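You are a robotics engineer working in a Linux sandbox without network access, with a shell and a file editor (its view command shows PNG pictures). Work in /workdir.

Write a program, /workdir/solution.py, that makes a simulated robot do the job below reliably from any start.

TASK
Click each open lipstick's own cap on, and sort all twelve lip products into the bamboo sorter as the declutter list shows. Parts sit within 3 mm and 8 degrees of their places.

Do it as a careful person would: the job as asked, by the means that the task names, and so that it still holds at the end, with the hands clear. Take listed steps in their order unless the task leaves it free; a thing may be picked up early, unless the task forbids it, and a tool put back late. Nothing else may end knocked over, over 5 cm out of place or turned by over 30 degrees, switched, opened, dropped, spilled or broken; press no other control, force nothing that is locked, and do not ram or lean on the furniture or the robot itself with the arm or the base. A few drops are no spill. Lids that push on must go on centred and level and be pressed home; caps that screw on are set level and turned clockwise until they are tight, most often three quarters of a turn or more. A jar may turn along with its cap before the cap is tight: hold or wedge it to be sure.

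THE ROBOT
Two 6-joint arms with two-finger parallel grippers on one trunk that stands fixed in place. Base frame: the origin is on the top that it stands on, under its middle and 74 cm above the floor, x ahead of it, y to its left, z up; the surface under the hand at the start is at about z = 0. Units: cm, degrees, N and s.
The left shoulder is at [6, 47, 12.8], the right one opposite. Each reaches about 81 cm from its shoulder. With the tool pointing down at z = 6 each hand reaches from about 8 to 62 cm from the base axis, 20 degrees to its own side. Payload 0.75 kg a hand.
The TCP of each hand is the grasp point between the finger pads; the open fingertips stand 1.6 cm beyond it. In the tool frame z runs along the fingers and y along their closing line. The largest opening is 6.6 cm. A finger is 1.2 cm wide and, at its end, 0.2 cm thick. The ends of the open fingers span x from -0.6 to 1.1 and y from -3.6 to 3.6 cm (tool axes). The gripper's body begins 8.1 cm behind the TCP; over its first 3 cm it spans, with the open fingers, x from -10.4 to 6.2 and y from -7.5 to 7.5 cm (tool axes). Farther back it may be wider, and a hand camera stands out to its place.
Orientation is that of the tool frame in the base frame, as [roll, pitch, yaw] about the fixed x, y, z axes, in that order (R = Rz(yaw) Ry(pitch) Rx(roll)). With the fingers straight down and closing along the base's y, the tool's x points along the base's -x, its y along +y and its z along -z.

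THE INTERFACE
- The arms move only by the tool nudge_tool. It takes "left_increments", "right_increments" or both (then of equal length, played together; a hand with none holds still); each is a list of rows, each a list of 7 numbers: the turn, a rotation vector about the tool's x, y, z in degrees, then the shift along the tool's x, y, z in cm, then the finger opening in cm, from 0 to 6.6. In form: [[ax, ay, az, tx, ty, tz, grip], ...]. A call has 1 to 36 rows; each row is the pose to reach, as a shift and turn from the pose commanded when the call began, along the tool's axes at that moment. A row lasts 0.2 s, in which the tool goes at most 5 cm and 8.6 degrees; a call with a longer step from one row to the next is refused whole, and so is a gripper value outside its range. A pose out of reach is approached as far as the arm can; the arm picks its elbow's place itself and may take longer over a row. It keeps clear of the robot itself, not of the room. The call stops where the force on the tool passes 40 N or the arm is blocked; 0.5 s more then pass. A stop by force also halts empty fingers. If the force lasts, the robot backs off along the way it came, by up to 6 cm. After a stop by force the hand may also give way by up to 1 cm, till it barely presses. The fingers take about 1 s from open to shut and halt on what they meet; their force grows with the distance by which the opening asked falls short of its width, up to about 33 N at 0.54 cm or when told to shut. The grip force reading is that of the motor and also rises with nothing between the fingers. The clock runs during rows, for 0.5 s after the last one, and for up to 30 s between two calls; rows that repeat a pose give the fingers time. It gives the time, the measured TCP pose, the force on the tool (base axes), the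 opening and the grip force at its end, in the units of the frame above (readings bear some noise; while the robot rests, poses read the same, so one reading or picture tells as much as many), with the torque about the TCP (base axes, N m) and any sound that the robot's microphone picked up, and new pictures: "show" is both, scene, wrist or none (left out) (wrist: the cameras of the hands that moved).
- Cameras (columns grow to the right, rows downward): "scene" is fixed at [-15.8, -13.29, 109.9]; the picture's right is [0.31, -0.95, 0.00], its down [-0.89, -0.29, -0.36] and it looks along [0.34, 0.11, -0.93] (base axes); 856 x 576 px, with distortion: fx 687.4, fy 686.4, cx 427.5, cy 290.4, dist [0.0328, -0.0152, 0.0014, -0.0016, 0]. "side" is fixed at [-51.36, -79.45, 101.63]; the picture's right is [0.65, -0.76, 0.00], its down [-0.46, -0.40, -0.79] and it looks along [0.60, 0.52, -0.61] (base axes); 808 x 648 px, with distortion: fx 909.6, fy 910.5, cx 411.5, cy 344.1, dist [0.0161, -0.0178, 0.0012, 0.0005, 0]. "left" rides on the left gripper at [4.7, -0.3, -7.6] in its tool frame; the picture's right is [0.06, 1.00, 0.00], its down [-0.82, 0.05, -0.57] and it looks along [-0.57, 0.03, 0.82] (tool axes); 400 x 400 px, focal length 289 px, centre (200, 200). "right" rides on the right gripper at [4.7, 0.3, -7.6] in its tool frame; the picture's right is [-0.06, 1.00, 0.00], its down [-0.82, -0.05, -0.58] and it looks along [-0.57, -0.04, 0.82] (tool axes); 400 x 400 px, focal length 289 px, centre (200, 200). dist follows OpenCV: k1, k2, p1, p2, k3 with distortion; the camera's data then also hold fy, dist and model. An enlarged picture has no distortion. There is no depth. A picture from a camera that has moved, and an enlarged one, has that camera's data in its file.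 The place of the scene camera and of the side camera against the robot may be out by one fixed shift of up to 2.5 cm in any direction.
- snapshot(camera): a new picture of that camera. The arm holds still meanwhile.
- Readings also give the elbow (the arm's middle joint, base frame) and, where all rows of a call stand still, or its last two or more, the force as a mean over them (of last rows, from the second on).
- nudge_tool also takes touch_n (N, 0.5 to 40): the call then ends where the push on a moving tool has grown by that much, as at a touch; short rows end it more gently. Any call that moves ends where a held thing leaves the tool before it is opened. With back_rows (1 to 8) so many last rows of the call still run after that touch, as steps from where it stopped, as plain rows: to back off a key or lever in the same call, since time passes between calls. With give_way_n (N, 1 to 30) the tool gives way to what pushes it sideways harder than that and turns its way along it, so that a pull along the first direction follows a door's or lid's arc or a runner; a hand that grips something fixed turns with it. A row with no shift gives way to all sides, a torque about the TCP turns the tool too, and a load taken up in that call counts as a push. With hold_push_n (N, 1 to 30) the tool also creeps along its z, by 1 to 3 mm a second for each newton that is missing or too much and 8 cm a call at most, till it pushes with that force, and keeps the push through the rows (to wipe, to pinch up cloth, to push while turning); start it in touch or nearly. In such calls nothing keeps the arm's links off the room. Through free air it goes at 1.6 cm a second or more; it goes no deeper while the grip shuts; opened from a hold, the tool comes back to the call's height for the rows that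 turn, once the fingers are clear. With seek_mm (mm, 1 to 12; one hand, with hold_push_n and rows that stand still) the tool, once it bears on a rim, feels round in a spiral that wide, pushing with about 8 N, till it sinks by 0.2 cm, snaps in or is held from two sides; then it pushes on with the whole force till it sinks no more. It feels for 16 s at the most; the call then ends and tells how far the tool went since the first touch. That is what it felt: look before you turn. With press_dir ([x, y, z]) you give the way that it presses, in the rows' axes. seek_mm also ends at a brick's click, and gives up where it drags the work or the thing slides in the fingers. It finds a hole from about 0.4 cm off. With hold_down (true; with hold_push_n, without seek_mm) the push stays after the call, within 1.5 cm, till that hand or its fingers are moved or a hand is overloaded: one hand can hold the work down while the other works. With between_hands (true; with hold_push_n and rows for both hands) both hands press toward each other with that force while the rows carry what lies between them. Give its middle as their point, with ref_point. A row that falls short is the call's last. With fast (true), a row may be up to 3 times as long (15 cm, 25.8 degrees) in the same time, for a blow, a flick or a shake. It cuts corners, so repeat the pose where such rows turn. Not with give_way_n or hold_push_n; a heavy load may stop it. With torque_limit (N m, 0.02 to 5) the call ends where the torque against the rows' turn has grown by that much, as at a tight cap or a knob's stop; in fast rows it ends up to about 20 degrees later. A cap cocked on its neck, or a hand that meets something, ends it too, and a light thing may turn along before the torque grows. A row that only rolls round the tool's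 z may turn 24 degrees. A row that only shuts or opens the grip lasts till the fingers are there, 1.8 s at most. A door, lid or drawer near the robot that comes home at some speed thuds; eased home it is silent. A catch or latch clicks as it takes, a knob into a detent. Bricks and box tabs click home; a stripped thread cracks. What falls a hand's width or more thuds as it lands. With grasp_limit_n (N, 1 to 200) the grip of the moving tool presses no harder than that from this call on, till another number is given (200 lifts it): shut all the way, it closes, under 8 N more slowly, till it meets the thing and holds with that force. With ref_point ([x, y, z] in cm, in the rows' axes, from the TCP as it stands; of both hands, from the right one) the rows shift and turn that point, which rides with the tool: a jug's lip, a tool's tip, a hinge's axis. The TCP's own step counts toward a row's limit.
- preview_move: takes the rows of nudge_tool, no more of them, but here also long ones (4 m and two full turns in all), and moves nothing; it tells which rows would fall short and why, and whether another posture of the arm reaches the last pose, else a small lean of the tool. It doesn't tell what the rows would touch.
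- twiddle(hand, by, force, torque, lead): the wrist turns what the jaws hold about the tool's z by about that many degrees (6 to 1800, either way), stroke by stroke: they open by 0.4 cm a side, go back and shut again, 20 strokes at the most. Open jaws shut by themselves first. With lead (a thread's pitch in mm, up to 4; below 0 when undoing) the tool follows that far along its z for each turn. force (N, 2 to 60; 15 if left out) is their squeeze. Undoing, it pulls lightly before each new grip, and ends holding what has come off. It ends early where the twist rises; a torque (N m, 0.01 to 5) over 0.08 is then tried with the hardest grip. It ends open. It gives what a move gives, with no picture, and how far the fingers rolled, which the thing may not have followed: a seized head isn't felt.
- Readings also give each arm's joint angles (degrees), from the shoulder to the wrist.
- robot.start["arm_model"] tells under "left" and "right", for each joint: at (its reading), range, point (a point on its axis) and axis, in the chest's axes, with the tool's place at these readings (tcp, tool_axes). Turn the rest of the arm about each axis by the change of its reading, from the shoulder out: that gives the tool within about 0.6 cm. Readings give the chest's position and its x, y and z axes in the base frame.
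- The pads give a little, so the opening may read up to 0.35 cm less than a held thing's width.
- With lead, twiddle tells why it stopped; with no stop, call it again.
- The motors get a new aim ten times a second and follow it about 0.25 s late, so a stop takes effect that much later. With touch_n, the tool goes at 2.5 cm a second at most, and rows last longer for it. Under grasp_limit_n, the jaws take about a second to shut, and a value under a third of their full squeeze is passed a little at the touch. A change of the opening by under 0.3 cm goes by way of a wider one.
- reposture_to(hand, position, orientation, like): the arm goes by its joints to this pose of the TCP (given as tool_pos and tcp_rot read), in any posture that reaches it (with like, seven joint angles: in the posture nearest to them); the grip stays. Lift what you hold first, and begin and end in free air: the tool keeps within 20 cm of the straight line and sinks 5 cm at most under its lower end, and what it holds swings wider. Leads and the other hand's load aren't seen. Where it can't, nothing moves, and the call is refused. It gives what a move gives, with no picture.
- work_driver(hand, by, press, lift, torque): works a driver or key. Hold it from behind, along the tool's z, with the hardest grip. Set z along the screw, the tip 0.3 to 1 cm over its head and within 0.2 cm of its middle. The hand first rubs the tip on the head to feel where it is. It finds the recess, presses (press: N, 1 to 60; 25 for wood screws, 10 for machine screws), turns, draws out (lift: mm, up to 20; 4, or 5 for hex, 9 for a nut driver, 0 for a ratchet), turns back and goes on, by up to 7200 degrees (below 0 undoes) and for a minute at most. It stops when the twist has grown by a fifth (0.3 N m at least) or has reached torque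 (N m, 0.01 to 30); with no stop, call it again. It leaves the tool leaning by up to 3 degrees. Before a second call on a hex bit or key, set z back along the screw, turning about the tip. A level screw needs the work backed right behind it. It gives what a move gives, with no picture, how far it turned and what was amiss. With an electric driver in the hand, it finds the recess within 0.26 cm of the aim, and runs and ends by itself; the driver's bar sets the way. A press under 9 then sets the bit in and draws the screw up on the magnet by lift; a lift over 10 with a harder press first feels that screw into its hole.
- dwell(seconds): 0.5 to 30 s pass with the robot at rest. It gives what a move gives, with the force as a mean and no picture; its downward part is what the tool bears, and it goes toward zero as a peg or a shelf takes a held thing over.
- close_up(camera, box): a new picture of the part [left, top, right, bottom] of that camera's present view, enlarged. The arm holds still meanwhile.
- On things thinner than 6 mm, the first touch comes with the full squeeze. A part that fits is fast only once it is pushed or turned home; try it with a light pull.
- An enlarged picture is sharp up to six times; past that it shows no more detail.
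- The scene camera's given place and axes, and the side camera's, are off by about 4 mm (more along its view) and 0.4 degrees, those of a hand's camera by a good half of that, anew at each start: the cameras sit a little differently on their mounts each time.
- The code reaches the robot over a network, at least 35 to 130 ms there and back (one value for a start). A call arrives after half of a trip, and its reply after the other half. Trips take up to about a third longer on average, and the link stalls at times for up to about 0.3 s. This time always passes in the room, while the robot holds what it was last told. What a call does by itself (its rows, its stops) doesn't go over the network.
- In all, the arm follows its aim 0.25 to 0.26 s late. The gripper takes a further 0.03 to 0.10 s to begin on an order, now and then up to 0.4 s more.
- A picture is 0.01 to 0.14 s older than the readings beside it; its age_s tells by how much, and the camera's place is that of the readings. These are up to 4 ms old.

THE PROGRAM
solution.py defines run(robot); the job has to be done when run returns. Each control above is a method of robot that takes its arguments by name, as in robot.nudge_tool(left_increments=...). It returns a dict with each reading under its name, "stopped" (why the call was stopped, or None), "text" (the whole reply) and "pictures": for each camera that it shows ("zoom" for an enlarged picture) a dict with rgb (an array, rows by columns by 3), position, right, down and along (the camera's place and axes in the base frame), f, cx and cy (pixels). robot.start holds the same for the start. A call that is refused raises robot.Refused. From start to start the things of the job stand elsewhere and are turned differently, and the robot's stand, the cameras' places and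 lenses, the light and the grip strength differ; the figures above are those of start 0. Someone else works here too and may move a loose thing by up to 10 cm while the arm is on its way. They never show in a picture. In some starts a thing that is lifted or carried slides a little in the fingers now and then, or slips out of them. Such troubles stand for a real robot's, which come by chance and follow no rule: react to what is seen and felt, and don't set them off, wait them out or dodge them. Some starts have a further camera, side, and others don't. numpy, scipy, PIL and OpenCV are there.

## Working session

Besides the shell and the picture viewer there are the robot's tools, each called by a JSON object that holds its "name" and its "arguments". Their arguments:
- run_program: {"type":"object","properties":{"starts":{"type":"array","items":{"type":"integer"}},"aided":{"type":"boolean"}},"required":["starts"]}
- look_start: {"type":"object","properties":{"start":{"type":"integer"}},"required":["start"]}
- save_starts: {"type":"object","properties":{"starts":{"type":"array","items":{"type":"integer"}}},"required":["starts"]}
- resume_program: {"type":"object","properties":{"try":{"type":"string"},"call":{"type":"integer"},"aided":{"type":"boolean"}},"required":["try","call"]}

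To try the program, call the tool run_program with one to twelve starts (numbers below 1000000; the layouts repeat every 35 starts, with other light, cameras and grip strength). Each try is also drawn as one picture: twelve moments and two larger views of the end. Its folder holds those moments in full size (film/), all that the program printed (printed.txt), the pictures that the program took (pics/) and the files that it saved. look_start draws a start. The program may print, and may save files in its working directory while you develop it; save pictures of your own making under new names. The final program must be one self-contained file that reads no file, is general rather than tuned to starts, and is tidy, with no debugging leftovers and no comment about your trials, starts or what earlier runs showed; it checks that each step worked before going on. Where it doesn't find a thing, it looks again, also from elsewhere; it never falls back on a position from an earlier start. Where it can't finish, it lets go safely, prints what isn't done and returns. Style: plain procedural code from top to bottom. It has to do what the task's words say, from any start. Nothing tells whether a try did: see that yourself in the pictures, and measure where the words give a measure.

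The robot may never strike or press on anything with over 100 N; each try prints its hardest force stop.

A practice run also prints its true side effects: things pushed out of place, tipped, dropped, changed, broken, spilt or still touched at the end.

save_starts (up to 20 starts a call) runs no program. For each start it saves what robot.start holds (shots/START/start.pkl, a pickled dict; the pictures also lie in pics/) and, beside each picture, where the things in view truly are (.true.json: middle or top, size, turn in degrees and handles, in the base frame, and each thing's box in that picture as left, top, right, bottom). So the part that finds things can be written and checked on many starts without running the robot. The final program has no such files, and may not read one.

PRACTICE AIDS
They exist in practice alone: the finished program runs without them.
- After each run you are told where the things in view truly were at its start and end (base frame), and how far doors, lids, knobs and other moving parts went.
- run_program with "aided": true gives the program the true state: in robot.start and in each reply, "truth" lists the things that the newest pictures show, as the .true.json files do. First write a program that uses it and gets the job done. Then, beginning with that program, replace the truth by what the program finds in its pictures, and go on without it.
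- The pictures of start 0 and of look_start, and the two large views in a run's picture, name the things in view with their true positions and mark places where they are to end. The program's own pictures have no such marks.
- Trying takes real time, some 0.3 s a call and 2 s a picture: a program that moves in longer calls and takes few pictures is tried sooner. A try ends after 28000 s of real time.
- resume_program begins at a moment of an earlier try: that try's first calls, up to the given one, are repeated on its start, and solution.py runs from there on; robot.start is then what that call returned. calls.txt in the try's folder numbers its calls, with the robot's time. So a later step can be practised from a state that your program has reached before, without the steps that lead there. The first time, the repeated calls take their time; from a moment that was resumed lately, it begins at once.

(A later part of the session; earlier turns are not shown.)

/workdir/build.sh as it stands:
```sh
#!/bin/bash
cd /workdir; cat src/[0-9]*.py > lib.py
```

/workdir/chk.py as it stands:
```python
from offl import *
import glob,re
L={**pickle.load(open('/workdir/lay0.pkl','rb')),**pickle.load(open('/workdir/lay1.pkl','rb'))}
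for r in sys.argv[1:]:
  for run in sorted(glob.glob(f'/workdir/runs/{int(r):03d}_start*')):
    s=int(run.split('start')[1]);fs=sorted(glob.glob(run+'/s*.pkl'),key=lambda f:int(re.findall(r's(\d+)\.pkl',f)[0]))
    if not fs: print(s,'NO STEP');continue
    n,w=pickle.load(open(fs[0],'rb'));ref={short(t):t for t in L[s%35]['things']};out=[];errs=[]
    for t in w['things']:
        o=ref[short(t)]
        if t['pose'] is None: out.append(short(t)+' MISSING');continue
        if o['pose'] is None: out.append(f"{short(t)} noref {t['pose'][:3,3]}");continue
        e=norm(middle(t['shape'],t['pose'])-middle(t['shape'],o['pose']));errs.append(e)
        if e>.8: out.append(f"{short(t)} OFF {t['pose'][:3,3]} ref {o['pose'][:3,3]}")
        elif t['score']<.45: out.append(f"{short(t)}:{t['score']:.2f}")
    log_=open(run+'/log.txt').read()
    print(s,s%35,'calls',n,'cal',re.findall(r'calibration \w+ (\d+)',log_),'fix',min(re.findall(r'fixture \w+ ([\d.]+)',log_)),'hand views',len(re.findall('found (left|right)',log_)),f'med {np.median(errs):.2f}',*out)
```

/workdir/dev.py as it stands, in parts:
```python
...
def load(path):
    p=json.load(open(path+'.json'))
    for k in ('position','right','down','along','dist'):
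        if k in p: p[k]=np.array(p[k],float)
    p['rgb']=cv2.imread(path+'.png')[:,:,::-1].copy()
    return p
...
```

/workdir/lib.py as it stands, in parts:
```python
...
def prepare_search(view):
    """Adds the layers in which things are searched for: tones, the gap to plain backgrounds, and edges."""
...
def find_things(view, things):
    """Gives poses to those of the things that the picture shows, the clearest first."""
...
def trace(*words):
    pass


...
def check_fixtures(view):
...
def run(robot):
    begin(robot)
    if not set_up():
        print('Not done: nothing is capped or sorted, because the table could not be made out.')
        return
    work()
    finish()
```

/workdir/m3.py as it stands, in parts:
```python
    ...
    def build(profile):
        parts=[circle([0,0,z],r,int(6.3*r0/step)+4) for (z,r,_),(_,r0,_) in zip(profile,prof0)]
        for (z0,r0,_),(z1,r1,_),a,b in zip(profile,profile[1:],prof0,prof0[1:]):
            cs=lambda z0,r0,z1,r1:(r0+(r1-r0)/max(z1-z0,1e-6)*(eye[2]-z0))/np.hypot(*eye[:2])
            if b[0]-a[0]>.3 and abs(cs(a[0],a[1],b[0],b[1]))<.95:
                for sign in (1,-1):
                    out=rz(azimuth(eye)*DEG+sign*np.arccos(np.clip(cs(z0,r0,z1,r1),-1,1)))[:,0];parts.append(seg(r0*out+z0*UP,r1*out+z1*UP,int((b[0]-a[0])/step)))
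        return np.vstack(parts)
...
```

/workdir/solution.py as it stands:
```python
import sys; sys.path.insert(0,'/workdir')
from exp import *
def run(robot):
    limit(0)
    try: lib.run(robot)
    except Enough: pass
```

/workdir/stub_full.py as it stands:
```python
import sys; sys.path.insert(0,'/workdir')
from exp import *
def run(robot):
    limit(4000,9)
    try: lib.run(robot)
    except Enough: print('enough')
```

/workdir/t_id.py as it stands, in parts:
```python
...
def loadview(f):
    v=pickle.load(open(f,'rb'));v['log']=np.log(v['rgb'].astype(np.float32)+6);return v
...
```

```bash
cd /workdir; cat src/70_handling.py
```

```text
# ---------------------------------------------------------------------------
# Taking, setting down and capping
# ---------------------------------------------------------------------------

GRIP_FORCE = 22
VARIATIONS = ((0, 0), (0, 0), (0.2, 0), (-0.2, 0), (0, 0.18), (0, -0.18), (0.35, 0), (-0.35, 0))


def trace(*words):
    pass


def look_at(camera, points=None):
    """A picture, round these points if there are any. The list is masked if it is in the way, and so is a hand's load."""
    view = hand_view(camera, points) if camera in SIDES else scene_view(points)
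    held = W['held'].get(camera)
    if held:
        hide(view, casing(held['shape'], view['tool'] @ held['in_hand'], 0.08))
    if camera not in SIDES and behind_list(view['pose'][:3, 3], np.mean(points, 0)):
        hide(view, carry(W['list'] @ SHEET, SHEET_CORNERS))
    return view


def casing(shape, T, margin):
    """Points round a thing whose hull just covers it."""
    if shape == 'gloss':
        return bounds(shape, T, margin)
    return carry(T, np.vstack([circle([0, 0, z], radius(shape) + margin, 16)[:, :3] for z in (-margin, HEIGHT[shape] + margin)]))


def locate(side, thing, span):
    """Finds a thing anew with the hand's camera, within span of where it should be.

    Its colour or a clear outline must prove it; with a narrow span, just after it was seen or held, a fainter one will do.
    """
    view = look_at(side, bounds(thing['shape'], thing['pose'], span + 0.8))
    score, share, T = refit(view, thing, thing['pose'], span)
    trace('locate', thing, view, T, score, share)
    mistaken = span > 1 and rather_lipstick(view, thing, T)
    if mistaken:
        lipstick_of(thing)['pose'] = T
    if mistaken or not (score > FAINT and share > 0.4 or share > (0.52 if span < 1 else 0.7)):
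        forget(thing)
        raise Setback(f"{thing['name']} is not where it was")
    thing['pose'] = righted(view, thing['shape'], T)
    if thing['pose'] is not T:
        raise Setback(f"{thing['name']} lies the other way round")


def forget(thing):
    thing['refuted'].append(thing['pose'][:3, 3])
    lose(thing)


def lose(thing):
    thing.update(last_place=thing['pose'][:3, 3], pose=None)


def fit_held(view, thing, widely):
    """The held thing's pose in the picture, near where it was or anywhere between the fingers, and the share on edges."""
    frame = view['tool'] @ pose(np.eye(3), GRIP)
    before = inv(frame) @ view['tool'] @ thing['in_hand']
    starts = [frame @ twist([0, angle, 0, shift, 0, 0]) @ before
              for angle, shift in ((0, 0), (-2.5, 0), (2.5, 0), (0, -0.15), (0, 0.15), (-2, -0.13), (2, 0.13))]
    if widely:
        steps, found = np.arange(-1.8, 1.9, 0.15), []
        shifts = np.stack(np.meshgrid(steps, 0, steps), -1).reshape(-1, 3) @ frame[:3, :3].T
        for angle in (0, -7, 7, -14, 14, -22, 22, -32, 32, -45, 45):
            swung = frame @ twist([0, angle, 0, 0, 0, 0]) @ before
            scores = likeness(view, thing, swung, shifts)
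            found.append((scores.max() + (angle == 0), shifted(swung, shifts[scores.argmax()])))
        starts[1:] = [start for _, start in sorted(found, key=lambda item: -item[0])[:6]]
    fits = [fit_shape(view, thing['shape'], start, frame, [0.7, 3, 0.7, 0.2, 0.06, 0.2], 0.15) for start in starts]

    def merit(fit):
        T, share, count = fit
        change = untwist(inv(frame) @ T @ inv(before))
        explained = (share - 0.3) * min(1.2, count / (fits[0][2] + 1))
        return (likeness(view, thing, T)[0] + snugness(view, thing, T) + 1.5 * explained
                - 0.005 * norm(change[:3]) - 0.02 * min(norm(change[:3]), 3) - 0.1 * norm(change[3:]))

    return max(fits, key=merit)[:2]


def sight_held(side):
    """Finds how the thing sits in the fingers, and returns the picture. It may have slid or swung in them."""
    thing = W['held'][side]
    if not gripping(side):
        raise Setback(f"{thing['name']} is not in the fingers")
    for margin, enough in ((0.7, 0.64), (2.5, 1.1), (0.7, 0.4)):
        view = hand_view(side, bounds(thing['shape'], tool(side) @ thing['in_hand'], margin))
        prepare_search(view)
        T, share = fit_held(view, thing, margin > 1)
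        trace('held', thing, view, T, likeness(view, thing, T)[0], share)
        if share > enough or margin > 1:
            thing['in_hand'] = inv(view['tool']) @ T
        if share > enough:
            return view
    raise Setback(f"{thing['name']} cannot be made out in the fingers")


def nearest_pose(side, poses):
    return max(poses, key=lambda T: np.trace(T[:3, :3].T @ tool(side)[:3, :3]))


def take(side, thing, hold, start):
    """Picks a thing up with the planned hold, and lifts it clear."""
    shape, opening = thing['shape'], approach_opening(thing['shape'])
    W['opening'][side] = opening
    travel(side, within_reach(side, drawn_back(start, TRAVEL_HEIGHT + 1 - start[2, 3])))
    above = GRIP_DEPTH[shape] + 1.5 if upright(thing['pose']) else 2.6
    locate(side, thing, 1.4)
    goal = nearest_pose(side, grasps(shape, thing['pose'], hold))
    if crowding(side, goal, opening, (thing,), 0.0) == np.inf:
        raise Setback(f"the hand does not fit round {thing['name']} as planned")
    swing(side, [within_reach(side, T) for T in straight(tool(side), shifted(goal, (above + 0.5) * UP))])
    locate(side, thing, 0.5)
    target = carry(nearest_pose(side, grasps(shape, thing['pose'], hold)), GRIP)
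    if not close_in(side, GRIP, target + above * UP, 0.12):
        raise Setback(f"the {side} hand does not get to {thing['name']}")
    for _ in range(2):
        if offset_from(side, GRIP, target)[2] < -0.15:
            sink(side, GRIP, target, -offset_from(side, GRIP, target)[2])
    trace('grip', offset_from(side, GRIP, target), untwist(inv(goal) @ tool(side))[:3])
    if norm(offset_from(side, GRIP, target)) > 0.45:
        raise Setback(f"the {side} hand does not get down to {thing['name']}")
    set_opening(side, 0, grasp_limit_n=GRIP_FORCE)
    trace('width', W['width'][side])
    in_hand = inv(tool(side)) @ thing['pose']
    if not -0.45 < W['width'][side] - gripped_width(shape, in_hand) < 0.3:
        set_opening(side, opening)
        raise Setback(f"the fingers did not close on {thing['name']}")
    if shape == 'gloss':  # the fingers square it
        in_hand = in_hand @ pose(np.eye(3), GLOSS * UP) @ pose(rx(np.arctan(in_hand[1, 2] / in_hand[1, 1])), 0) @ pose(np.eye(3), -GLOSS * UP)
    in_hand[1, 3] -= carry(in_hand, carry(inv(in_hand), GRIP) * [shape == 'gloss', 0, 1])[1]  # the fingers centre it
    thing.update(in_hand=in_hand, pose=None, refuted=[], fumbles=0, misses=0)
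    W['held'][side] = thing
    lift(side, 3.0)
    view = sight_held(side)
    T = view['tool'] @ thing['in_hand']
    turned = righted(view, shape, T)
    if turned is not T:
        thing['in_hand'] = inv(view['tool']) @ turned
        raise Setback(f"{thing['name']} is held by its other end")


def gripped_width(shape, in_hand):
    if shape == 'gloss':
        return 2 * radius(shape)
    heights, radii, _ = zip(*PROFILES[shape])
    return 2 * np.interp(carry(inv(in_hand), GRIP)[2] - 0.6, heights, radii)


def gripping(side):
    return W['width'][side] > 0.6


def carry_over(side, goal, height, spared=(), ahead=0.0):
    """Brings the held thing, turned as it is to be, to that height over its goal, or so far ahead of there."""
    thing = W['held'][side]
    for attempt in range(5):
        turn = correction(thing['shape'], tool(side) @ thing['in_hand'], goal)
        if attempt == 0 or norm(turn) > 5:
            cost, T = best_release(side, thing, inv(thing['in_hand']), goal, spared)
            if cost == np.inf:
                raise Setback(f"{thing['name']} cannot be brought to its place as it is held")
            offset = height * UP - ahead * unit(T[:3, 0] * [1, 1, 0])
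            travel(side, within_reach(side, shifted(T, offset)))
        elif norm(turn * ([0.6, 0.6, 2.2] if thing['shape'] == 'gloss' else 1)) < 1.5 or attempt > 2:
            return
        else:
            T = pose(twist([*turn, 0, 0, 0])[:3, :3] @ (tool(side) @ thing['in_hand'])[:3, :3], goal[:3, 3] + offset)
            T = within_reach(side, T @ inv(thing['in_hand']))
            top = within_reach(side, shifted(T, 1.5 * UP))
            swing(side, [*straight(tool(side), top), top, *straight(top, T, 0.7)])
        sight_held(side)
        trace('askew', correction(thing['shape'], tool(side) @ thing['in_hand'], goal))
    raise Setback(f"{thing['name']} keeps swinging in the fingers")


def correction(shape, now, goal):
    """The turn, as a rotation vector in degrees, that a thing lacks to sit as at its goal."""
    if shape == 'gloss':
        return min((untwist(goal @ flat(0, 0, spin) @ inv(now))[:3] for spin in (0, 180)), key=norm)
    return np.cross(now[:3, 2], goal[:3, 2]) / DEG


def sight_hollow(side, goal, rise):
    """The goal in the sorter or rack as this arm sees it from here, given how much higher the arm has felt its rim."""
    name = 'sorter' if ground(goal[:3, 3]) == SORTER_TOP else 'rack'
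    mouth = goal[:3, 3] * [1, 1, 0] + ground(goal[:3, 3]) * UP
    view = look_at(side, mouth + CORNERS * [6, 6, 0])
    for thing in W['things']:
        if thing['pose'] is not None and norm(thing['pose'][:3, 3] - mouth) < 20:
            hide(view, casing(thing['shape'], thing['pose'], 0.15))
    outline = placed(pose(np.eye(3), -mouth) @ W[name], FIXTURES[name][0](0.15))
    outline = outline[norm(outline[:, :3], axis=1) < 11]
    start = pose(np.eye(3), mouth + rise * UP)
    x, share, count, _ = fit_edges(view, lambda x: drawn(view, placed(start @ twist(x), outline)), [0.1, 0.1, 0.5, 0.3, 0.3, 0.05],
                                   np.geomspace(0.4 * view['scale'], 2.5, 6))
    trace('hollow', view, placed(start @ twist(x), outline), x, share, count)
    if share < 0.4 or count < 40:
        raise Setback(f'the {name} is not where it was')
    return varied(side, start @ twist(x) @ shifted(goal, -mouth))


def varied(side, goal):
    """The goal, moved a little another way after each miss with the held thing; first along the line of sight."""
    along, across = VARIATIONS[W['held'][side]['misses'] % len(VARIATIONS)]
    return shifted(goal, rz(azimuth(tool(side)[:3, 0]) * DEG) @ [along, across, 0])


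def askew(side, goal):
    """By how many degrees the held thing is turned against its goal."""
    thing = W['held'][side]
    return norm(correction(thing['shape'], tool(side) @ thing['in_hand'], goal))


def line_up(side, goal, height, tolerance):
    """Brings the foot of the held thing to that height over the goal. Tells whether it is there, and has not slid meanwhile."""
    thing, point = W['held'][side], goal[:3, 3] + height * UP
    for _ in range(4):
        foot = thing['in_hand'][:3, 3]
        arrived = close_in(side, foot, point, tolerance)
        sight_held(side)
        trace('lined up', offset_from(side, thing['in_hand'][:3, 3], point), askew(side, goal))
        if askew(side, goal) > 4.5:
            break
        if arrived and norm((tool(side)[:3, :3] @ (thing['in_hand'][:3, 3] - foot)) * [1, 1, 0.25]) < tolerance:
            return True
    return False


def foot_offset(side, goal):
    return offset_from(side, W['held'][side]['in_hand'][:3, 3], goal[:3, 3])


def push_down(side, goal, beyond, firmness):
    """Sinks the held thing to a little beyond the goal, till it clicks or strays, or till the command leads it by firmness.

    Gives the height that is left.
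    """
    lead, clicks, height = 0.0, W['clicks'], -foot_offset(side, goal)[2]
    while height + beyond > 0.07 and lead < firmness and W['clicks'] == clicks:
        depth = min(0.5, max(height + 0.03, 0.25))
        sink(side, W['held'][side]['in_hand'][:3, 3], goal[:3, 3], depth)
        before, height = height, -foot_offset(side, goal)[2]
        lead = max(0.0, lead + 0.85 * depth - (before - height))
        trace('push', foot_offset(side, goal), lead)
        if lead > 0.15 and norm(foot_offset(side, goal)[:2]) > 0.5:
            break
    return height


def let_go(side, T):
    """Opens the fingers, notes the thing at T, and draws the hand up off it."""
    thing, W['held'][side] = W['held'][side], None
    thing['pose'] = T
    set_opening(side, approach_opening(thing['shape']) - 0.3)
    clear = drawn_back(tool(side), min(GRIP_DEPTH[thing['shape']], 2.5) + 2.2)
    swing(side, [within_reach(side, T) for T in straight(tool(side), clear, 0.8)])


def drop_allowed(side, depth):
    """How far above its floor the held thing may be let go. Its lowest corner or the fingertips may touch before its foot."""
    if depth < 0.1:
        return 0.6
    thing = W['held'][side]
    T = tool(side) @ thing['in_hand']
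    lowest = min(casing(thing['shape'], T, 0)[:, 2].min(), carry(tool(side), hand_points(round(W['width'][side], 1)))[:, 2].min() - depth)
    return min(depth - 0.15, max(0.45 * depth, T[2, 3] - lowest + 0.25))


def set_down(side, goal):
    """Puts the held thing on the table or into a hollow, and checks that it stays there."""
    thing, top, rise = W['held'][side], ground(goal[:3, 3]), 0.0
    depth = max(0, top - goal[2, 3])
    for _ in range(5):
        carry_over(side, goal, depth + 2.0)
        aim = sight_hollow(side, goal, rise) if sunk(goal) else goal
        if not line_up(side, aim, depth + 0.6, 0.08 if sunk(goal) else 0.3):
            continue
        if sunk(goal):
            aim = sight_hollow(side, goal, rise)
            if norm(foot_offset(side, aim)[:2]) > 0.13 and not line_up(side, aim, depth + 0.6, 0.08):
                continue
        height = push_down(side, aim, -0.1, 0.45) if sunk(goal) else push_down(side, aim, 0.15, 0.3)
        sight_held(side)
        trace('down', foot_offset(side, aim), askew(side, aim))
        height = (height - foot_offset(side, aim)[2]) / 2
        if height < drop_allowed(side, depth) and askew(side, aim) < (7 if sunk(goal) else 4):
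            let_go(side, aim if sunk(goal) else shifted(aim, -foot_offset(side, aim) * [1, 1, 0]))
            return locate(side, thing, 0.5 if sunk(goal) else 0.9)
        thing['misses'] += 1
        if 0.75 * depth < height < depth + 0.5:  # it stands on the rim
            rise = aim[2, 3] + height - top
        lift(side, max(1.0, depth + 1.5 - height))
        sight_held(side)
    raise Setback(f"{thing['name']} does not go into its place")


def click_on(side, lipstick):
    """Puts the held cap over its lipstick and presses it home."""
    cap, length = lipstick['cap'], HEIGHT[lipstick['shape']] - CAP_SEAT[lipstick['shape']]
    for _ in range(4):
        ahead = max(0, 12 * cap['in_hand'][0, 2])  # a cap held leaning toward the camera hides what is right under it
        carry_over(side, cap_seat(lipstick), length + 2.2, (lipstick,), ahead)
        locate(side, lipstick, 1.2)
        if not line_up(side, varied(side, cap_seat(lipstick)), length + 0.6, 0.07):
            continue
        if ahead < 1:
            locate(side, lipstick, 0.3)
        seat, clicks = varied(side, cap_seat(lipstick)), W['clicks']
        if norm(foot_offset(side, seat)[:2]) > 0.12 and not line_up(side, seat, length + 0.6, 0.07):
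            continue
        height = push_down(side, seat, 0.5, 0.7)
        if W['clicks'] > clicks and height < 0.8:
            push_down(side, seat, 0.1, 0.1)
            lipstick.update(pose=shifted(lipstick['pose'], -foot_offset(side, seat) * [0.5, 0.5, 0]), shape=lipstick['kind'])
            W['things'] = [thing for thing in W['things'] if thing is not cap]
            let_go(side, None)
            return locate(side, lipstick, 0.5)
        cap['misses'] += 1
        lift(side, length + 2.0 - height)
        sight_held(side)
    raise Setback(f"{cap['name']} does not click on")


def put_away(side):
    """Lowers whatever the hand holds onto a free part of the table till it touches, and lets go."""
    thing = W['held'][side]
    foot = inv(thing['in_hand'])
    releases = (best_release(side, thing, foot, place, ()) for place in standing_places(thing) + lying_places(thing))
    T = next((T for cost, T in releases if cost < np.inf and not sunk(T @ thing['in_hand'])), None)
    if T is None:
        spot = free_spots(thing, tucked(side, 0, 25)[:2, 3], 4.0)[0]
        T = tool_pose(spot + 2 * UP, azimuth(spot - SHOULDER[side]), 0)
    travel(side, within_reach(side, shifted(T, 4 * UP)))
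    push_down(side, T @ thing['in_hand'], 0.0, 0.3)
    let_go(side, None)


def do_step(place, lipstick, thing):
    """Takes a thing, unless it is in hand already, and brings it to its place or onto its lipstick."""
    if place is None:
        return put_away(holder(thing))
    plan = plan_move(thing, place, (lipstick,) if lipstick else ())
    trace('plan', thing, *plan, place)
    _, side, hold, start = plan
    try:
        park(other_side(side))
        if hold is not None:
            take(side, thing, hold, start)
        if lipstick:
            click_on(side, lipstick)
        else:
            set_down(side, place)
    except Setback:
        thing['setbacks'] += 1
        thing['fumbles'] += 1
        thing['tried'] += [] if hold is None else [(side, hold)]
        raise
```

```bash
cd /workdir; cat src/80_job.py
```

```text
# ---------------------------------------------------------------------------
# The job
# ---------------------------------------------------------------------------

CALIBRATION_VIEWS = ((-3, 14, 18, 80, 5), (-6, 11, 15, 35, 0), (1, 10, 15, 125, -5),  # place over the sorter, heading, tilt
                     (-2, 17, 14, 85, 25), (5, 24, 16, 105, 10), (-9, 13, 20, 10, 0), (-9, -2, 14, 60, 15))
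RACK_VIEWS = ((10, (-4, 0, 17)), (-70, (-1, 4, 17)))
SEARCH_VIEWS = ((10, 24), (45, 24), (85, 24), (85, 40), (50, 42), (15, 42))  # bearing and reach from a shoulder


def begin(robot):
    pictures = robot.start['pictures']
    W.update(robot=robot, read={}, width={}, things=[], clicks=0, table_colours={}, permitted={}, opening=dict.fromkeys(SIDES, OPEN),
             held=dict.fromkeys(SIDES), sightings={side: [] for side in SIDES},
             calibration={side: np.zeros(len(CALIBRATION_SPREAD)) for side in SIDES})
    remember(robot.start)
    W['aim'] = dict(W['read'])
    W['mount'] = {side: inv(W['read'][side]) @ given_pose(pictures[side]) for side in SIDES}
    W['scene_pose'] = given_pose(pictures['scene'])
    W['lens'] = {camera: {'f': picture['f'], 'centre': np.array([picture['cx'], picture['cy']]),
                          'size': np.array(picture['rgb'].shape[1::-1])} for camera, picture in pictures.items()}


def table_view():
    return scene_view([[x, y, z] for x in (-4, 66) for y in (-60, 60) for z in (0, 7)], 16)


def find_fixtures():
    """Finds the sorter, the rack, the tray, the list and the scene camera's true place."""
    view = scene_view()
    view['pose'], W['sorter'] = place_scene_camera(view, search_fixture(view, 'sorter')[0])
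    W['scene_pose'] = view['pose']
    for name in ('rack', 'tray', 'list'):
        W[name] = search_fixture(view, name)[0]
    view = table_view()
    view['pose'], W['sorter'] = place_scene_camera(view, W['sorter'])
    W['scene_pose'], W['table'] = view['pose'], W['sorter']
    check_fixtures(view)
    note_colour_cast(view)


def check_fixtures(view):
    for name in FIXTURES:
        T, share = fit_fixture(view, name, W[name], 6)
        if share < 0.5:
            T, share = max((T, share + 0.1), search_fixture(view, name), key=lambda fit: fit[1])
        trace('fixture', name, share, T[:2, 3])
        if share < 0.35:
            raise Setback(f'the {name} cannot be seen')
        W[name] = T


def calibrate_arm(side):
    """Looks at the sorter and the rack from several postures, to learn where hand and camera truly are."""
    sign, found = 1 if side == 'left' else -1, 0
    views = [('sorter', tool_pose(carry(W['sorter'], [u, sign * v, z]), -sign * heading, tilt))
             for u, v, z, heading, tilt in CALIBRATION_VIEWS]
    if side == 'left':
        views += [('rack', tool_pose(W['rack'][:3, 3] + shift, heading, 0)) for heading, shift in RACK_VIEWS]
    W['opening'][side] = 4.0
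    for name, T in views:
        if strain(side, T) == np.inf or crowding(side, T, 4.0, ()) > 0:
            continue
        travel(side, T)
        view = hand_view(side)
        if found < 2:
            sight_fingers(view)
            view['pose'] = tool(side) @ camera_on_tool(side)
        found += sight_fixture(view, name, 4 if found else 11)
        note_colour_cast(dict(view, pose=tool(side) @ camera_on_tool(side)))
    trace('calibration', side, found, W['calibration'][side])
    park(side)
    if found < 3:
        raise Setback(f'the {side} hand does not see the sorter')


def missing():
    return [thing for thing in W['things'] if not known(thing)]


def search_with_hands():
    """Looks for missing things with the hands' cameras, from above all parts of the table; first where they last were."""
    places = [thing['last_place'] for thing in missing() if thing['last_place'] is not None]

    def remoteness(T):
        return min((norm(T[:2, 3] - place[:2]) for place in places), default=0)

    views = {side: sorted((search_pose(side, *view) for view in SEARCH_VIEWS), key=remoteness) for side in SIDES}
    for side in sorted(SIDES, key=lambda side: remoteness(views[side][0])):
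        for T in views[side]:
            if missing() and strain(side, T) < np.inf and crowding(side, T, OPEN, ()) < np.inf:
                park(other_side(side))
                W['opening'][side] = 0 if W['held'][side] else OPEN
                travel(side, T)
                find_things(look_at(side), missing())
                trace('found', side, T[:2, 3])


def search_pose(side, bearing, reach):
    bearing *= -1 if side == 'left' else 1
    return tool_pose(tucked(side, bearing, reach, 21)[:3, 3], bearing, -12)


def survey():
    """Checks that everything is where it is thought to be, and finds what is not."""
    for side in SIDES:
        park(side)
    view = table_view()
    check_fixtures(view)
    prepare_search(view)
    nearby = np.array([[x, y, 0] for x in (-0.2, 0, 0.2) for y in (-0.2, 0, 0.2)])
    for thing in W['things']:
        if thing['pose'] is not None:
            thing['score'] = likeness(view, thing, thing['pose'], nearby).max()
            if thing['score'] < 0.8 * FAINT:
                lose(thing)
    trace('checked', view)
    if missing():
        find_things(view, missing())
        trace('found', 'scene')
        search_with_hands()


def regroup():
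    """After a setback: makes sure of what each hand holds."""
    for side in SIDES:
        anchor(side)
        if W['held'][side] and not gripping(side):
            W['held'][side] = None
        if W['held'][side]:
            lift(side, max(0.5, TRAVEL_HEIGHT - carry(tool(side), loaded_hand(side))[:, 2].min()))
            try:
                sight_held(side)
            except Setback:
                put_away(side)
        else:
            set_opening(side, max(W['opening'][side], W['width'][side] + 0.6))


def set_up():
    """Gets the arms out of view, finds the fixtures, calibrates the arms and reads the list. Tells whether that worked."""
    for attempt in range(3):
        try:
            for side in SIDES:
                anchor(side)
                swing(side, [shifted(parked(side), -3 * attempt * UP)])
            find_fixtures()
            for side in SIDES:
                calibrate_arm(side)
            read_list()
            return True
        except (Setback, W['robot'].Refused) as setback:
            print('Setback:', setback)
    return False


def doubt_the_rest():
    """Forgets where the things are that no step is found for, as they may be mistaken. Tells whether there were any."""
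    doubtful = [thing for thing in W['things'] if thing['pose'] is not None and not is_sorted(thing) and not thing['refuted']]
    for thing in doubtful:
        forget(thing)
    return bool(doubtful)


def work():
    """Takes step after step, till a fresh look at the table shows nothing more that can be done."""
    upset, surveyed = True, False
    for _ in range(80):
        try:
            if upset:
                regroup()
                survey()
                upset, surveyed = False, True
            trace('step')
            place, lipstick, thing = choose_step()
            if thing:
                surveyed = False
                do_step(place, lipstick, thing)
            elif surveyed and not doubt_the_rest():
                return
            else:
                upset = True
        except (Setback, W['robot'].Refused) as setback:
            print('Setback:', setback)
            trace('setback', setback)
            upset = True


def finish():
    """Lets go of anything still held, draws both hands back and tells what is not done."""
    for side in SIDES:
        try:
            if W['held'][side]:
                put_away(side)
            park(side)
        except (Setback, W['robot'].Refused) as setback:
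            print(f'The {side} hand is not clear:', setback)
    undone = [thing for thing in W['things'] if 'cap' not in thing['shape'] and not is_sorted(thing)]
    for thing in undone:
        print('Not done:', thing['name'], 'is not', 'sorted' if thing['shape'] == thing['kind'] else 'capped and not sorted')
    if not undone:
        print('All six caps are on and all twelve products are in the sorter.')


def run(robot):
    begin(robot)
    if not set_up():
        print('Not done: nothing is capped or sorted, because the table could not be made out.')
        return
    work()
    finish()
```

```bash
cd /workdir; cat offl.py; cat t_id.py; ls runs/039_start105/d | head -40; python3 chk.py 39; cat runs/039_start108/log.txt | head -5; ls runs/039_start108/d
```

```text
import os,sys
os.makedirs('/tmp/o',exist_ok=True);os.chdir('/tmp/o');sys.path.insert(0,'/workdir')
from exp import *
import exp
exp.LOG=sys.stdout
def load(p): W.update(pickle.load(open('/workdir/runs/'+p,'rb'))[1])
def desc(p):
    cost,side,hold,start=p
    return 'none' if hold is None else f'{cost:.1f} {side} tilt {np.arcsin(hold[0,2])/DEG:.0f} hd {azimuth(-start[:,0]):.0f}'
from offl import *
import glob
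def loadview(f):
    v=pickle.load(open(f,'rb'));v['log']=np.log(v['rgb'].astype(np.float32)+6);return v
def other(shape): return shape.replace('open ','')+' cap' if 'open' in shape else 'open '+shape[:4]
if __name__=='__main__':
  for run in sys.argv[1:]:
    load(run+'/'+sorted(os.path.basename(f) for f in glob.glob(f'/workdir/runs/{run}/s??.pkl'))[0])
    lines=[l for l in open(f'/workdir/runs/{run}/log.txt') if ' locate ' in l]
    for l in lines:
        n=int(l[1:].split('|')[0]);v=loadview(f'/workdir/runs/{run}/d/{n:04d}.pkl');t=v['thing']
        if t['shape']==t['kind'] or n>400: continue
        prepare_search(v);T=v['T'];o=dict(t,shape=other(t['shape']))
        a=fit_thing(v,t['shape'],T,.15);b=fit_thing(v,o['shape'],T,.15)
        print(run[-1],n,short(t),f"own {likeness(v,t,a[0])[0]:.2f} {a[1]:.2f} {a[2]}  other {likeness(v,o,b[0])[0]:.2f} {b[1]:.2f} {b[2]}", '<<<' if b[1]>a[1]-.1 else '')
0057.jpg
0057.pkl
0058.jpg
0058.pkl
0059.jpg
0059.pkl
0060.jpg
0060.pkl
0061.jpg
0061.pkl
0062.jpg
0062.pkl
0063.jpg
0063.pkl
survey0056.jpg
survey0056.pkl
105 0 calls 63 cal ['9', '7'] fix 0.65 hand views 0 med 0.05 sand:0.41
106 NO STEP
107 2 calls 69 cal ['9', '7'] fix 0.60 hand views 0 med 0.07 sand:0.39
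108 NO STEP
109 NO STEP
110 NO STEP
111 NO STEP
112 NO STEP
113 8 calls 69 cal ['9', '7'] fix 0.50 hand views 0 med 0.05 sand:0.44
114 9 calls 70 cal ['9', '7'] fix 0.52 hand views 0 med 0.09 sandC:0.43
117 NO STEP
118 NO STEP
[17|122] fixture sorter 0.96 [34.41  3.23]
[17|122] fixture rack 0.85 [35.39 35.78]
[17|123] fixture tray 0.76 [ 35.64 -30.46]
[17|123] fixture list 0.66 [45.58  3.61]
[35|198] calibration left 9 [-1.5   0.38 -0.09  4.39 -0.69 -4.78  0.   -0.46  0.08 -0.22 -0.18 -0.   -0.03  0.06 -0.05  0.16  0.04  0.47 -0.16 -0.22 -0.01  0.05  0.08]
survey0069.jpg
survey0069.pkl
```

```bash
cd /workdir; export OMP_NUM_THREADS=1 OPENBLAS_NUM_THREADS=1; cat > t_mem.py <<'E'
from t_id import *
import resource,tracemalloc
def rss(): return resource.getrusage(resource.RUSAGE_SELF).ru_maxrss/1024
load('039_start105/s63.pkl');print('rss',rss())
v=loadview('/workdir/runs/039_start105/d/survey0056.pkl');print(v['rgb'].shape,rss())
for t in W['things']: t['pose']=None
t0=time.time();lib.check_fixtures(v);print('fix',rss(),time.time()-t0)
prepare_search(v);print('prep',rss(),time.time()-t0)
lib.look_at=lambda c,p: dict(v)
lib.prepare_search=lambda v:None
lib.trace=lambda *a:None
find_things(v,W['things']);print('find',rss(),time.time()-t0)
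E
python3 t_mem.py
```

```text
rss 90.2265625
(1185, 2170, 3) 158.8359375
[0|1] fixture sorter 0.92 [29.33 -1.81]
[0|1] fixture rack 0.77 [30.44 30.73]
[0|1] fixture tray 0.73 [ 31.18 -33.16]
[0|2] fixture list 0.66 [45.79 -0.72]
fix 220.6171875 0.9530923366546631
prep 398.88671875 3.1964285373687744
find 400.9765625 44.203564405441284
```

```bash
cd /workdir; cat > mkfinal.py <<'E'
import ast,re,subprocess,sys
subprocess.run('./build.sh');src=open('lib.py').read()
src=src.replace("def trace(*words):\n    pass\n\n\n",'')
src=''.join(l for l in src.splitlines(True) if not re.match(r'\s*trace\(',l))
assert 'trace(' not in src.replace('np.trace(','')
head='''"""Caps six lipsticks and sorts twelve lip products into the bamboo sorter, as the declutter list shows.

The scene camera finds the fixtures, the list's colours and the things. Each arm is calibrated against the
sorter with its own camera, which then guides every grip and every placing. A step that does not work out
raises a Setback, after which the table is looked at anew and the work goes on from what is seen.
"""
'''
open('final.py','w').write(head+src)
tree=ast.parse(src)
names=[n.id for n in ast.walk(tree) if isinstance(n,ast.Name) and isinstance(n.ctx,ast.Load)]
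for n in tree.body:
    for d in ([n.name] if isinstance(n,(ast.FunctionDef,ast.ClassDef)) else [x.id for t in n.targets for x in ast.walk(t) if isinstance(x,ast.Name)] if isinstance(n,ast.Assign) else []):
        if d not in names and d!='run': print('unused',d)
    if isinstance(n,ast.FunctionDef):
        loads={x.id for x in ast.walk(n) if isinstance(x,ast.Name) and isinstance(x.ctx,ast.Load)}
        for x in ast.walk(n):
            v=x.id if isinstance(x,ast.Name) and isinstance(x.ctx,ast.Store) else x.arg if isinstance(x,ast.arg) else None
            if v and v!='_' and v not in loads: print('unused local',n.name,v)
import builtins
defined={x.id for x in ast.walk(tree) if isinstance(x,ast.Name) and isinstance(x.ctx,ast.Store)}|{x.name for x in ast.walk(tree) if isinstance(x,(ast.FunctionDef,ast.ClassDef,ast.ExceptHandler))}|{x.arg for x in ast.walk(tree) if isinstance(x,ast.arg)}|{(a.asname or a.name) for x in ast.walk(tree) if isinstance(x,(ast.Import,ast.ImportFrom)) for a in x.names}|set(dir(builtins))
print('undefined',set(names)-defined,'lines',src.count('\n'),'long',sum(len(l)>130 for l in src.splitlines()))
E
python3 mkfinal.py; grep -n "score'\]\|score=" final.py; sed -i 's/limit(4000,9)/limit(6500,12)/' stub_full.py; cp stub_full.py solution.py
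```

```text
undefined set() lines 2131 long 9
1122:        thing.update(pose=T, score=score)
2044:            thing['score'] = likeness(view, thing, thing['pose'], nearby).max()
2045:            if thing['score'] < 0.8 * FAINT:
```

{"name": "run_program", "arguments": {"starts": [151,173,166,148]}}

```text
start 151: the program ran to its end; ended at 1277 s after 747 calls; force stops 0; side effects: none; picture: runs/040_start151/film.png
truly, at the start (base frame, cm): slim wine lipstick middle [41.9, 32.6, 4.8], turned -93.0 degrees; slim sand lipstick middle [42.3, 41.8, 4.8], turned -93.0 degrees; slim tangerine lipstick middle [36.9, 37.4, 4.8], turned -93.0 degrees; toffee lipstick middle [38.4, 53.3, 3.4], turned 116.0 degrees; magenta lipstick middle [17.4, 31.5, 1.0], turned -91.0 degrees; grape lipstick middle [25.6, 33.4, 1.0], turned -100.0 degrees; lemon balm pot middle [10.7, -33.5, 1.2], turned 144.0 degrees; blueberry balm pot middle [10.8, -14.2, 1.2], turned -83.0 degrees; lime balm pot middle [40.9, -30.4, 1.6], turned 37.0 degrees; square aqua gloss middle [16.7, 0.2, 0.9], turned -65.0 degrees; square ruby gloss middle [21.9, -46.9, 0.9], turned -15.0 degrees; square amber gloss middle [48.3, -39.1, 0.9], turned 87.0 degrees; slim wine lipstick cap middle [46.0, 21.2, 2.1], turned -51.0 degrees; slim sand lipstick cap middle [20.0, 39.3, 2.1], turned -32.0 degrees; slim tangerine lipstick cap middle [26.2, 41.0, 2.1], turned 88.0 degrees; toffee lipstick cap middle [21.5, 44.0, 1.9], turned -140.0 degrees
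truly, at the end (base frame, cm): slim wine lipstick middle [40.1, 19.0, 4.9], turned -107.0 degrees; slim sand lipstick middle [40.1, 6.2, 4.9], turned -132.0 degrees; slim tangerine lipstick middle [40.1, -6.6, 4.9], turned -130.0 degrees; toffee lipstick middle [40.0, 13.1, 4.2], turned 135.0 degrees; magenta lipstick middle [40.0, 0.2, 4.2], turned -51.0 degrees; grape lipstick middle [40.1, -12.6, 4.2], turned 40.0 degrees; lemon balm pot middle [35.2, 16.0, 3.3], turned 174.0 degrees; blueberry balm pot middle [35.1, 3.3, 3.3], turned -138.0 degrees; lime balm pot middle [35.0, -9.6, 3.3], turned 42.0 degrees; square aqua gloss middle [30.6, 15.9, 3.2], turned -90.0 degrees; square ruby gloss middle [30.7, 3.2, 3.2], turned 90.0 degrees; square amber gloss middle [30.7, -9.6, 3.2], turned 90.0 degrees; slim wine lipstick cap middle [40.1, 19.0, 7.5], turned -31.0 degrees; slim sand lipstick cap middle [40.1, 6.2, 7.5], turned -50.0 degrees; slim tangerine lipstick cap middle [40.1, -6.6, 7.5], turned 48.0 degrees; toffee lipstick cap middle [40.0, 13.1, 6.2], turned -169.0 degrees
All six caps are on and all twelve products are in the sorter.

start 173: the program ran to its end; ended at 1318 s after 772 calls; force stops 0; side effects: none; picture: runs/040_start173/film.png
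truly, at the start (base frame, cm): slim wine lipstick middle [40.6, 28.4, 4.8], turned -90.0 degrees; slim sand lipstick middle [40.6, 37.6, 4.8], turned -90.0 degrees; slim tangerine lipstick middle [35.4, 33.0, 4.8], turned -90.0 degrees; toffee lipstick middle [20.8, 39.3, 3.4], turned -158.0 degrees; magenta lipstick middle [21.8, -2.5, 3.4], turned -115.0 degrees; grape lipstick middle [22.3, 23.4, 1.0], turned -87.0 degrees; lemon balm pot middle [26.8, -49.9, 1.2], turned -123.0 degrees; blueberry balm pot middle [33.2, -28.6, 1.6], turned -42.0 degrees; lime balm pot middle [54.2, -49.9, 1.2], turned 50.0 degrees; square aqua gloss middle [17.9, -35.5, 0.9], turned 172.0 degrees; square ruby gloss middle [56.3, -35.5, 0.9], turned -107.0 degrees; square amber gloss middle [10.1, -12.9, 0.9], turned 149.0 degrees; slim wine lipstick cap middle [24.5, 34.7, 2.1], turned 91.0 degrees; slim sand lipstick cap middle [23.9, 17.7, 2.1], turned 72.0 degrees; slim tangerine lipstick cap middle [25.2, 39.6, 2.1], turned -53.0 degrees; toffee lipstick cap middle [47.0, 37.4, 1.9], turned -19.0 degrees
truly, at the end (base frame, cm): slim wine lipstick middle [40.0, 13.9, 4.9], turned -110.0 degrees; slim sand lipstick middle [40.6, 37.6, 4.8], turned -90.0 degrees; slim tangerine lipstick middle [40.0, 1.2, 4.9], turned -119.0 degrees; toffee lipstick middle [40.0, 8.0, 4.2], turned -68.0 degrees; magenta lipstick middle [40.0, -4.7, 4.2], turned -131.0 degrees; grape lipstick middle [40.0, -17.6, 4.2], turned -28.0 degrees; lemon balm pot middle [35.2, 11.1, 3.3], turned -8.0 degrees; blueberry balm pot middle [35.1, -1.8, 3.3], turned -48.0 degrees; lime balm pot middle [35.1, -14.6, 3.3], turned 92.0 degrees; square aqua gloss middle [30.5, 11.0, 3.2], turned 90.0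 degrees; square ruby gloss middle [30.5, -1.7, 3.2], turned 90.0 degrees; square amber gloss middle [30.6, -14.4, 3.2], turned 90.0 degrees; slim wine lipstick cap middle [40.0, 13.9, 7.5], turned 70.0 degrees; slim sand lipstick cap middle [40.0, 1.2, 7.5], turned 43.0 degrees; slim tangerine lipstick cap middle [21.5, 3.8, 2.1], turned -113.0 degrees; toffee lipstick cap middle [40.0, 8.0, 6.2], turned -51.0 degrees
Not done: the GIVE AWAY slim lipstick is not capped and not sorted

start 166: the program ran to its end; ended at 1104 s after 655 calls; force stops 0; side effects: none; picture: runs/040_start166/film.png
truly, at the start (base frame, cm): slim wine lipstick middle [35.6, 38.4, 4.8], turned -90.0 degrees; slim sand lipstick middle [35.6, 47.6, 4.8], turned -90.0 degrees; slim tangerine lipstick middle [30.4, 43.0, 4.8], turned -90.0 degrees; toffee lipstick middle [39.0, 54.4, 3.4], turned -83.0 degrees; magenta lipstick middle [18.4, 32.9, 3.4], turned -107.0 degrees; grape lipstick middle [41.3, 39.3, 3.4], turned 26.0 degrees; lemon balm pot middle [24.0, -21.8, 1.6], turned 83.0 degrees; blueberry balm pot middle [48.2, -17.1, 1.2], turned 32.0 degrees; lime balm pot middle [31.5, -18.6, 1.6], turned -92.0 degrees; square aqua gloss middle [5.1, -33.4, 0.9], turned 120.0 degrees; square ruby gloss middle [6.9, 9.9, 0.9], turned 179.0 degrees; square amber gloss middle [26.1, -44.1, 0.9], turned 13.0 degrees; slim wine lipstick cap middle [21.6, 39.9, 2.1], turned 69.0 degrees; slim sand lipstick cap middle [46.6, 40.0, 2.1], turned -20.0 degrees; slim tangerine lipstick cap middle [39.7, 46.1, 2.1], turned 68.0 degrees; toffee lipstick cap middle [39.2, 33.0, 1.9], turned 126.0 degrees
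truly, at the end (base frame, cm): slim wine lipstick middle [35.0, 24.1, 4.9], turned -121.0 degrees; slim sand lipstick middle [35.0, 11.2, 4.9], turned -144.0 degrees; slim tangerine lipstick middle [35.0, -1.6, 4.9], turned -132.0 degrees; toffee lipstick middle [35.0, 18.0, 4.2], turned -137.0 degrees; magenta lipstick middle [35.0, 5.2, 4.2], turned -113.0 degrees; grape lipstick middle [35.0, -7.6, 4.2], turned -41.0 degrees; lemon balm pot middle [30.1, 21.0, 3.3], turned -175.0 degrees; blueberry balm pot middle [30.1, 8.3, 3.3], turned 3.0 degrees; lime balm pot middle [30.1, -4.5, 3.3], turned -146.0 degrees; square aqua gloss middle [25.5, 21.1, 3.2], turned -90.0 degrees; square ruby gloss middle [25.7, 8.1, 3.2], turned 89.0 degrees; square amber gloss middle [25.7, -4.5, 3.2], turned 89.0 degrees; slim wine lipstick cap middle [35.0, 24.1, 7.5], turned 26.0 degrees; slim sand lipstick cap middle [35.0, 11.2, 7.5], turned -63.0 degrees; slim tangerine lipstick cap middle [35.0, -1.6, 7.5], turned 26.0 degrees; toffee lipstick cap middle [35.0, 18.0, 6.2], turned 109.0 degrees
Setback: the MAYBE gloss is not where it was
Setback: the KEEP gloss cannot be brought to its place as it is held
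All six caps are on and all twelve products are in the sorter.

start 148: the program ran to its end; ended at 1506 s after 836 calls; force stops 0; side effects: none; picture: runs/040_start148/film.png
truly, at the start (base frame, cm): slim wine lipstick middle [40.6, 33.4, 4.8], turned -90.0 degrees; slim sand lipstick middle [40.6, 42.6, 4.8], turned -90.0 degrees; slim tangerine lipstick middle [35.4, 38.0, 4.8], turned -90.0 degrees; toffee lipstick middle [47.9, 53.5, 3.4], turned 60.0 degrees; magenta lipstick middle [14.0, 19.0, 3.4], turned 18.0 degrees; grape lipstick middle [12.3, 34.9, 3.4], turned -14.0 degrees; lemon balm pot middle [48.6, -45.2, 1.2], turned 167.0 degrees; blueberry balm pot middle [13.6, -17.0, 1.2], turned -31.0 degrees; lime balm pot middle [41.8, -22.6, 1.6], turned -157.0 degrees; square aqua gloss middle [23.5, -46.1, 0.9], turned -27.0 degrees; square ruby gloss middle [51.1, -24.7, 0.9], turned 32.0 degrees; square amber gloss middle [14.2, -35.0, 0.9], turned -166.0 degrees; slim wine lipstick cap middle [25.8, 41.2, 2.1], turned -155.0 degrees; slim sand lipstick cap middle [23.2, 25.5, 2.1], turned -117.0 degrees; slim tangerine lipstick cap middle [20.1, 13.1, 2.1], turned -108.0 degrees; toffee lipstick cap middle [19.8, 19.0, 1.9], turned 6.0 degrees
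truly, at the end (base frame, cm): slim wine lipstick middle [40.0, 19.1, 4.9], turned -108.0 degrees; slim sand lipstick middle [40.0, 6.3, 4.9], turned -133.0 degrees; slim tangerine lipstick middle [40.1, -6.6, 4.9], turned -132.0 degrees; toffee lipstick middle [40.0, 13.0, 4.2], turned 78.0 degrees; magenta lipstick middle [40.0, 0.2, 4.2], turned 28.0 degrees; grape lipstick middle [40.0, -12.6, 4.2], turned -152.0 degrees; lemon balm pot middle [35.1, 16.0, 3.3], turned -90.0 degrees; blueberry balm pot middle [35.0, 3.2, 3.3], turned -61.0 degrees; lime balm pot middle [35.2, -9.6, 3.3], turned -151.0 degrees; square aqua gloss middle [30.7, 16.1, 3.2], turned -90.0 degrees; square ruby gloss middle [30.5, 3.1, 3.2], turned 90.0 degrees; square amber gloss middle [30.5, -9.5, 3.2], turned 90.0 degrees; slim wine lipstick cap middle [40.0, 19.1, 7.5], turned 175.0 degrees; slim sand lipstick cap middle [40.0, 6.3, 7.5], turned -112.0 degrees; slim tangerine lipstick cap middle [40.1, -6.6, 7.5], turned -101.0 degrees; toffee lipstick cap middle [40.0, 13.0, 6.2], turned 12.0 degrees
Setback: the GIVE AWAY wide lipstick's cap is not where it was
Setback: the KEEP gloss is not where it was
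Setback: the KEEP gloss cannot be brought to its place as it is held
Setback: the KEEP gloss cannot be made out in the fingers
Setback: the KEEP gloss cannot be brought to its place as it is held
All six caps are on and all twelve products are in the sorter.
```

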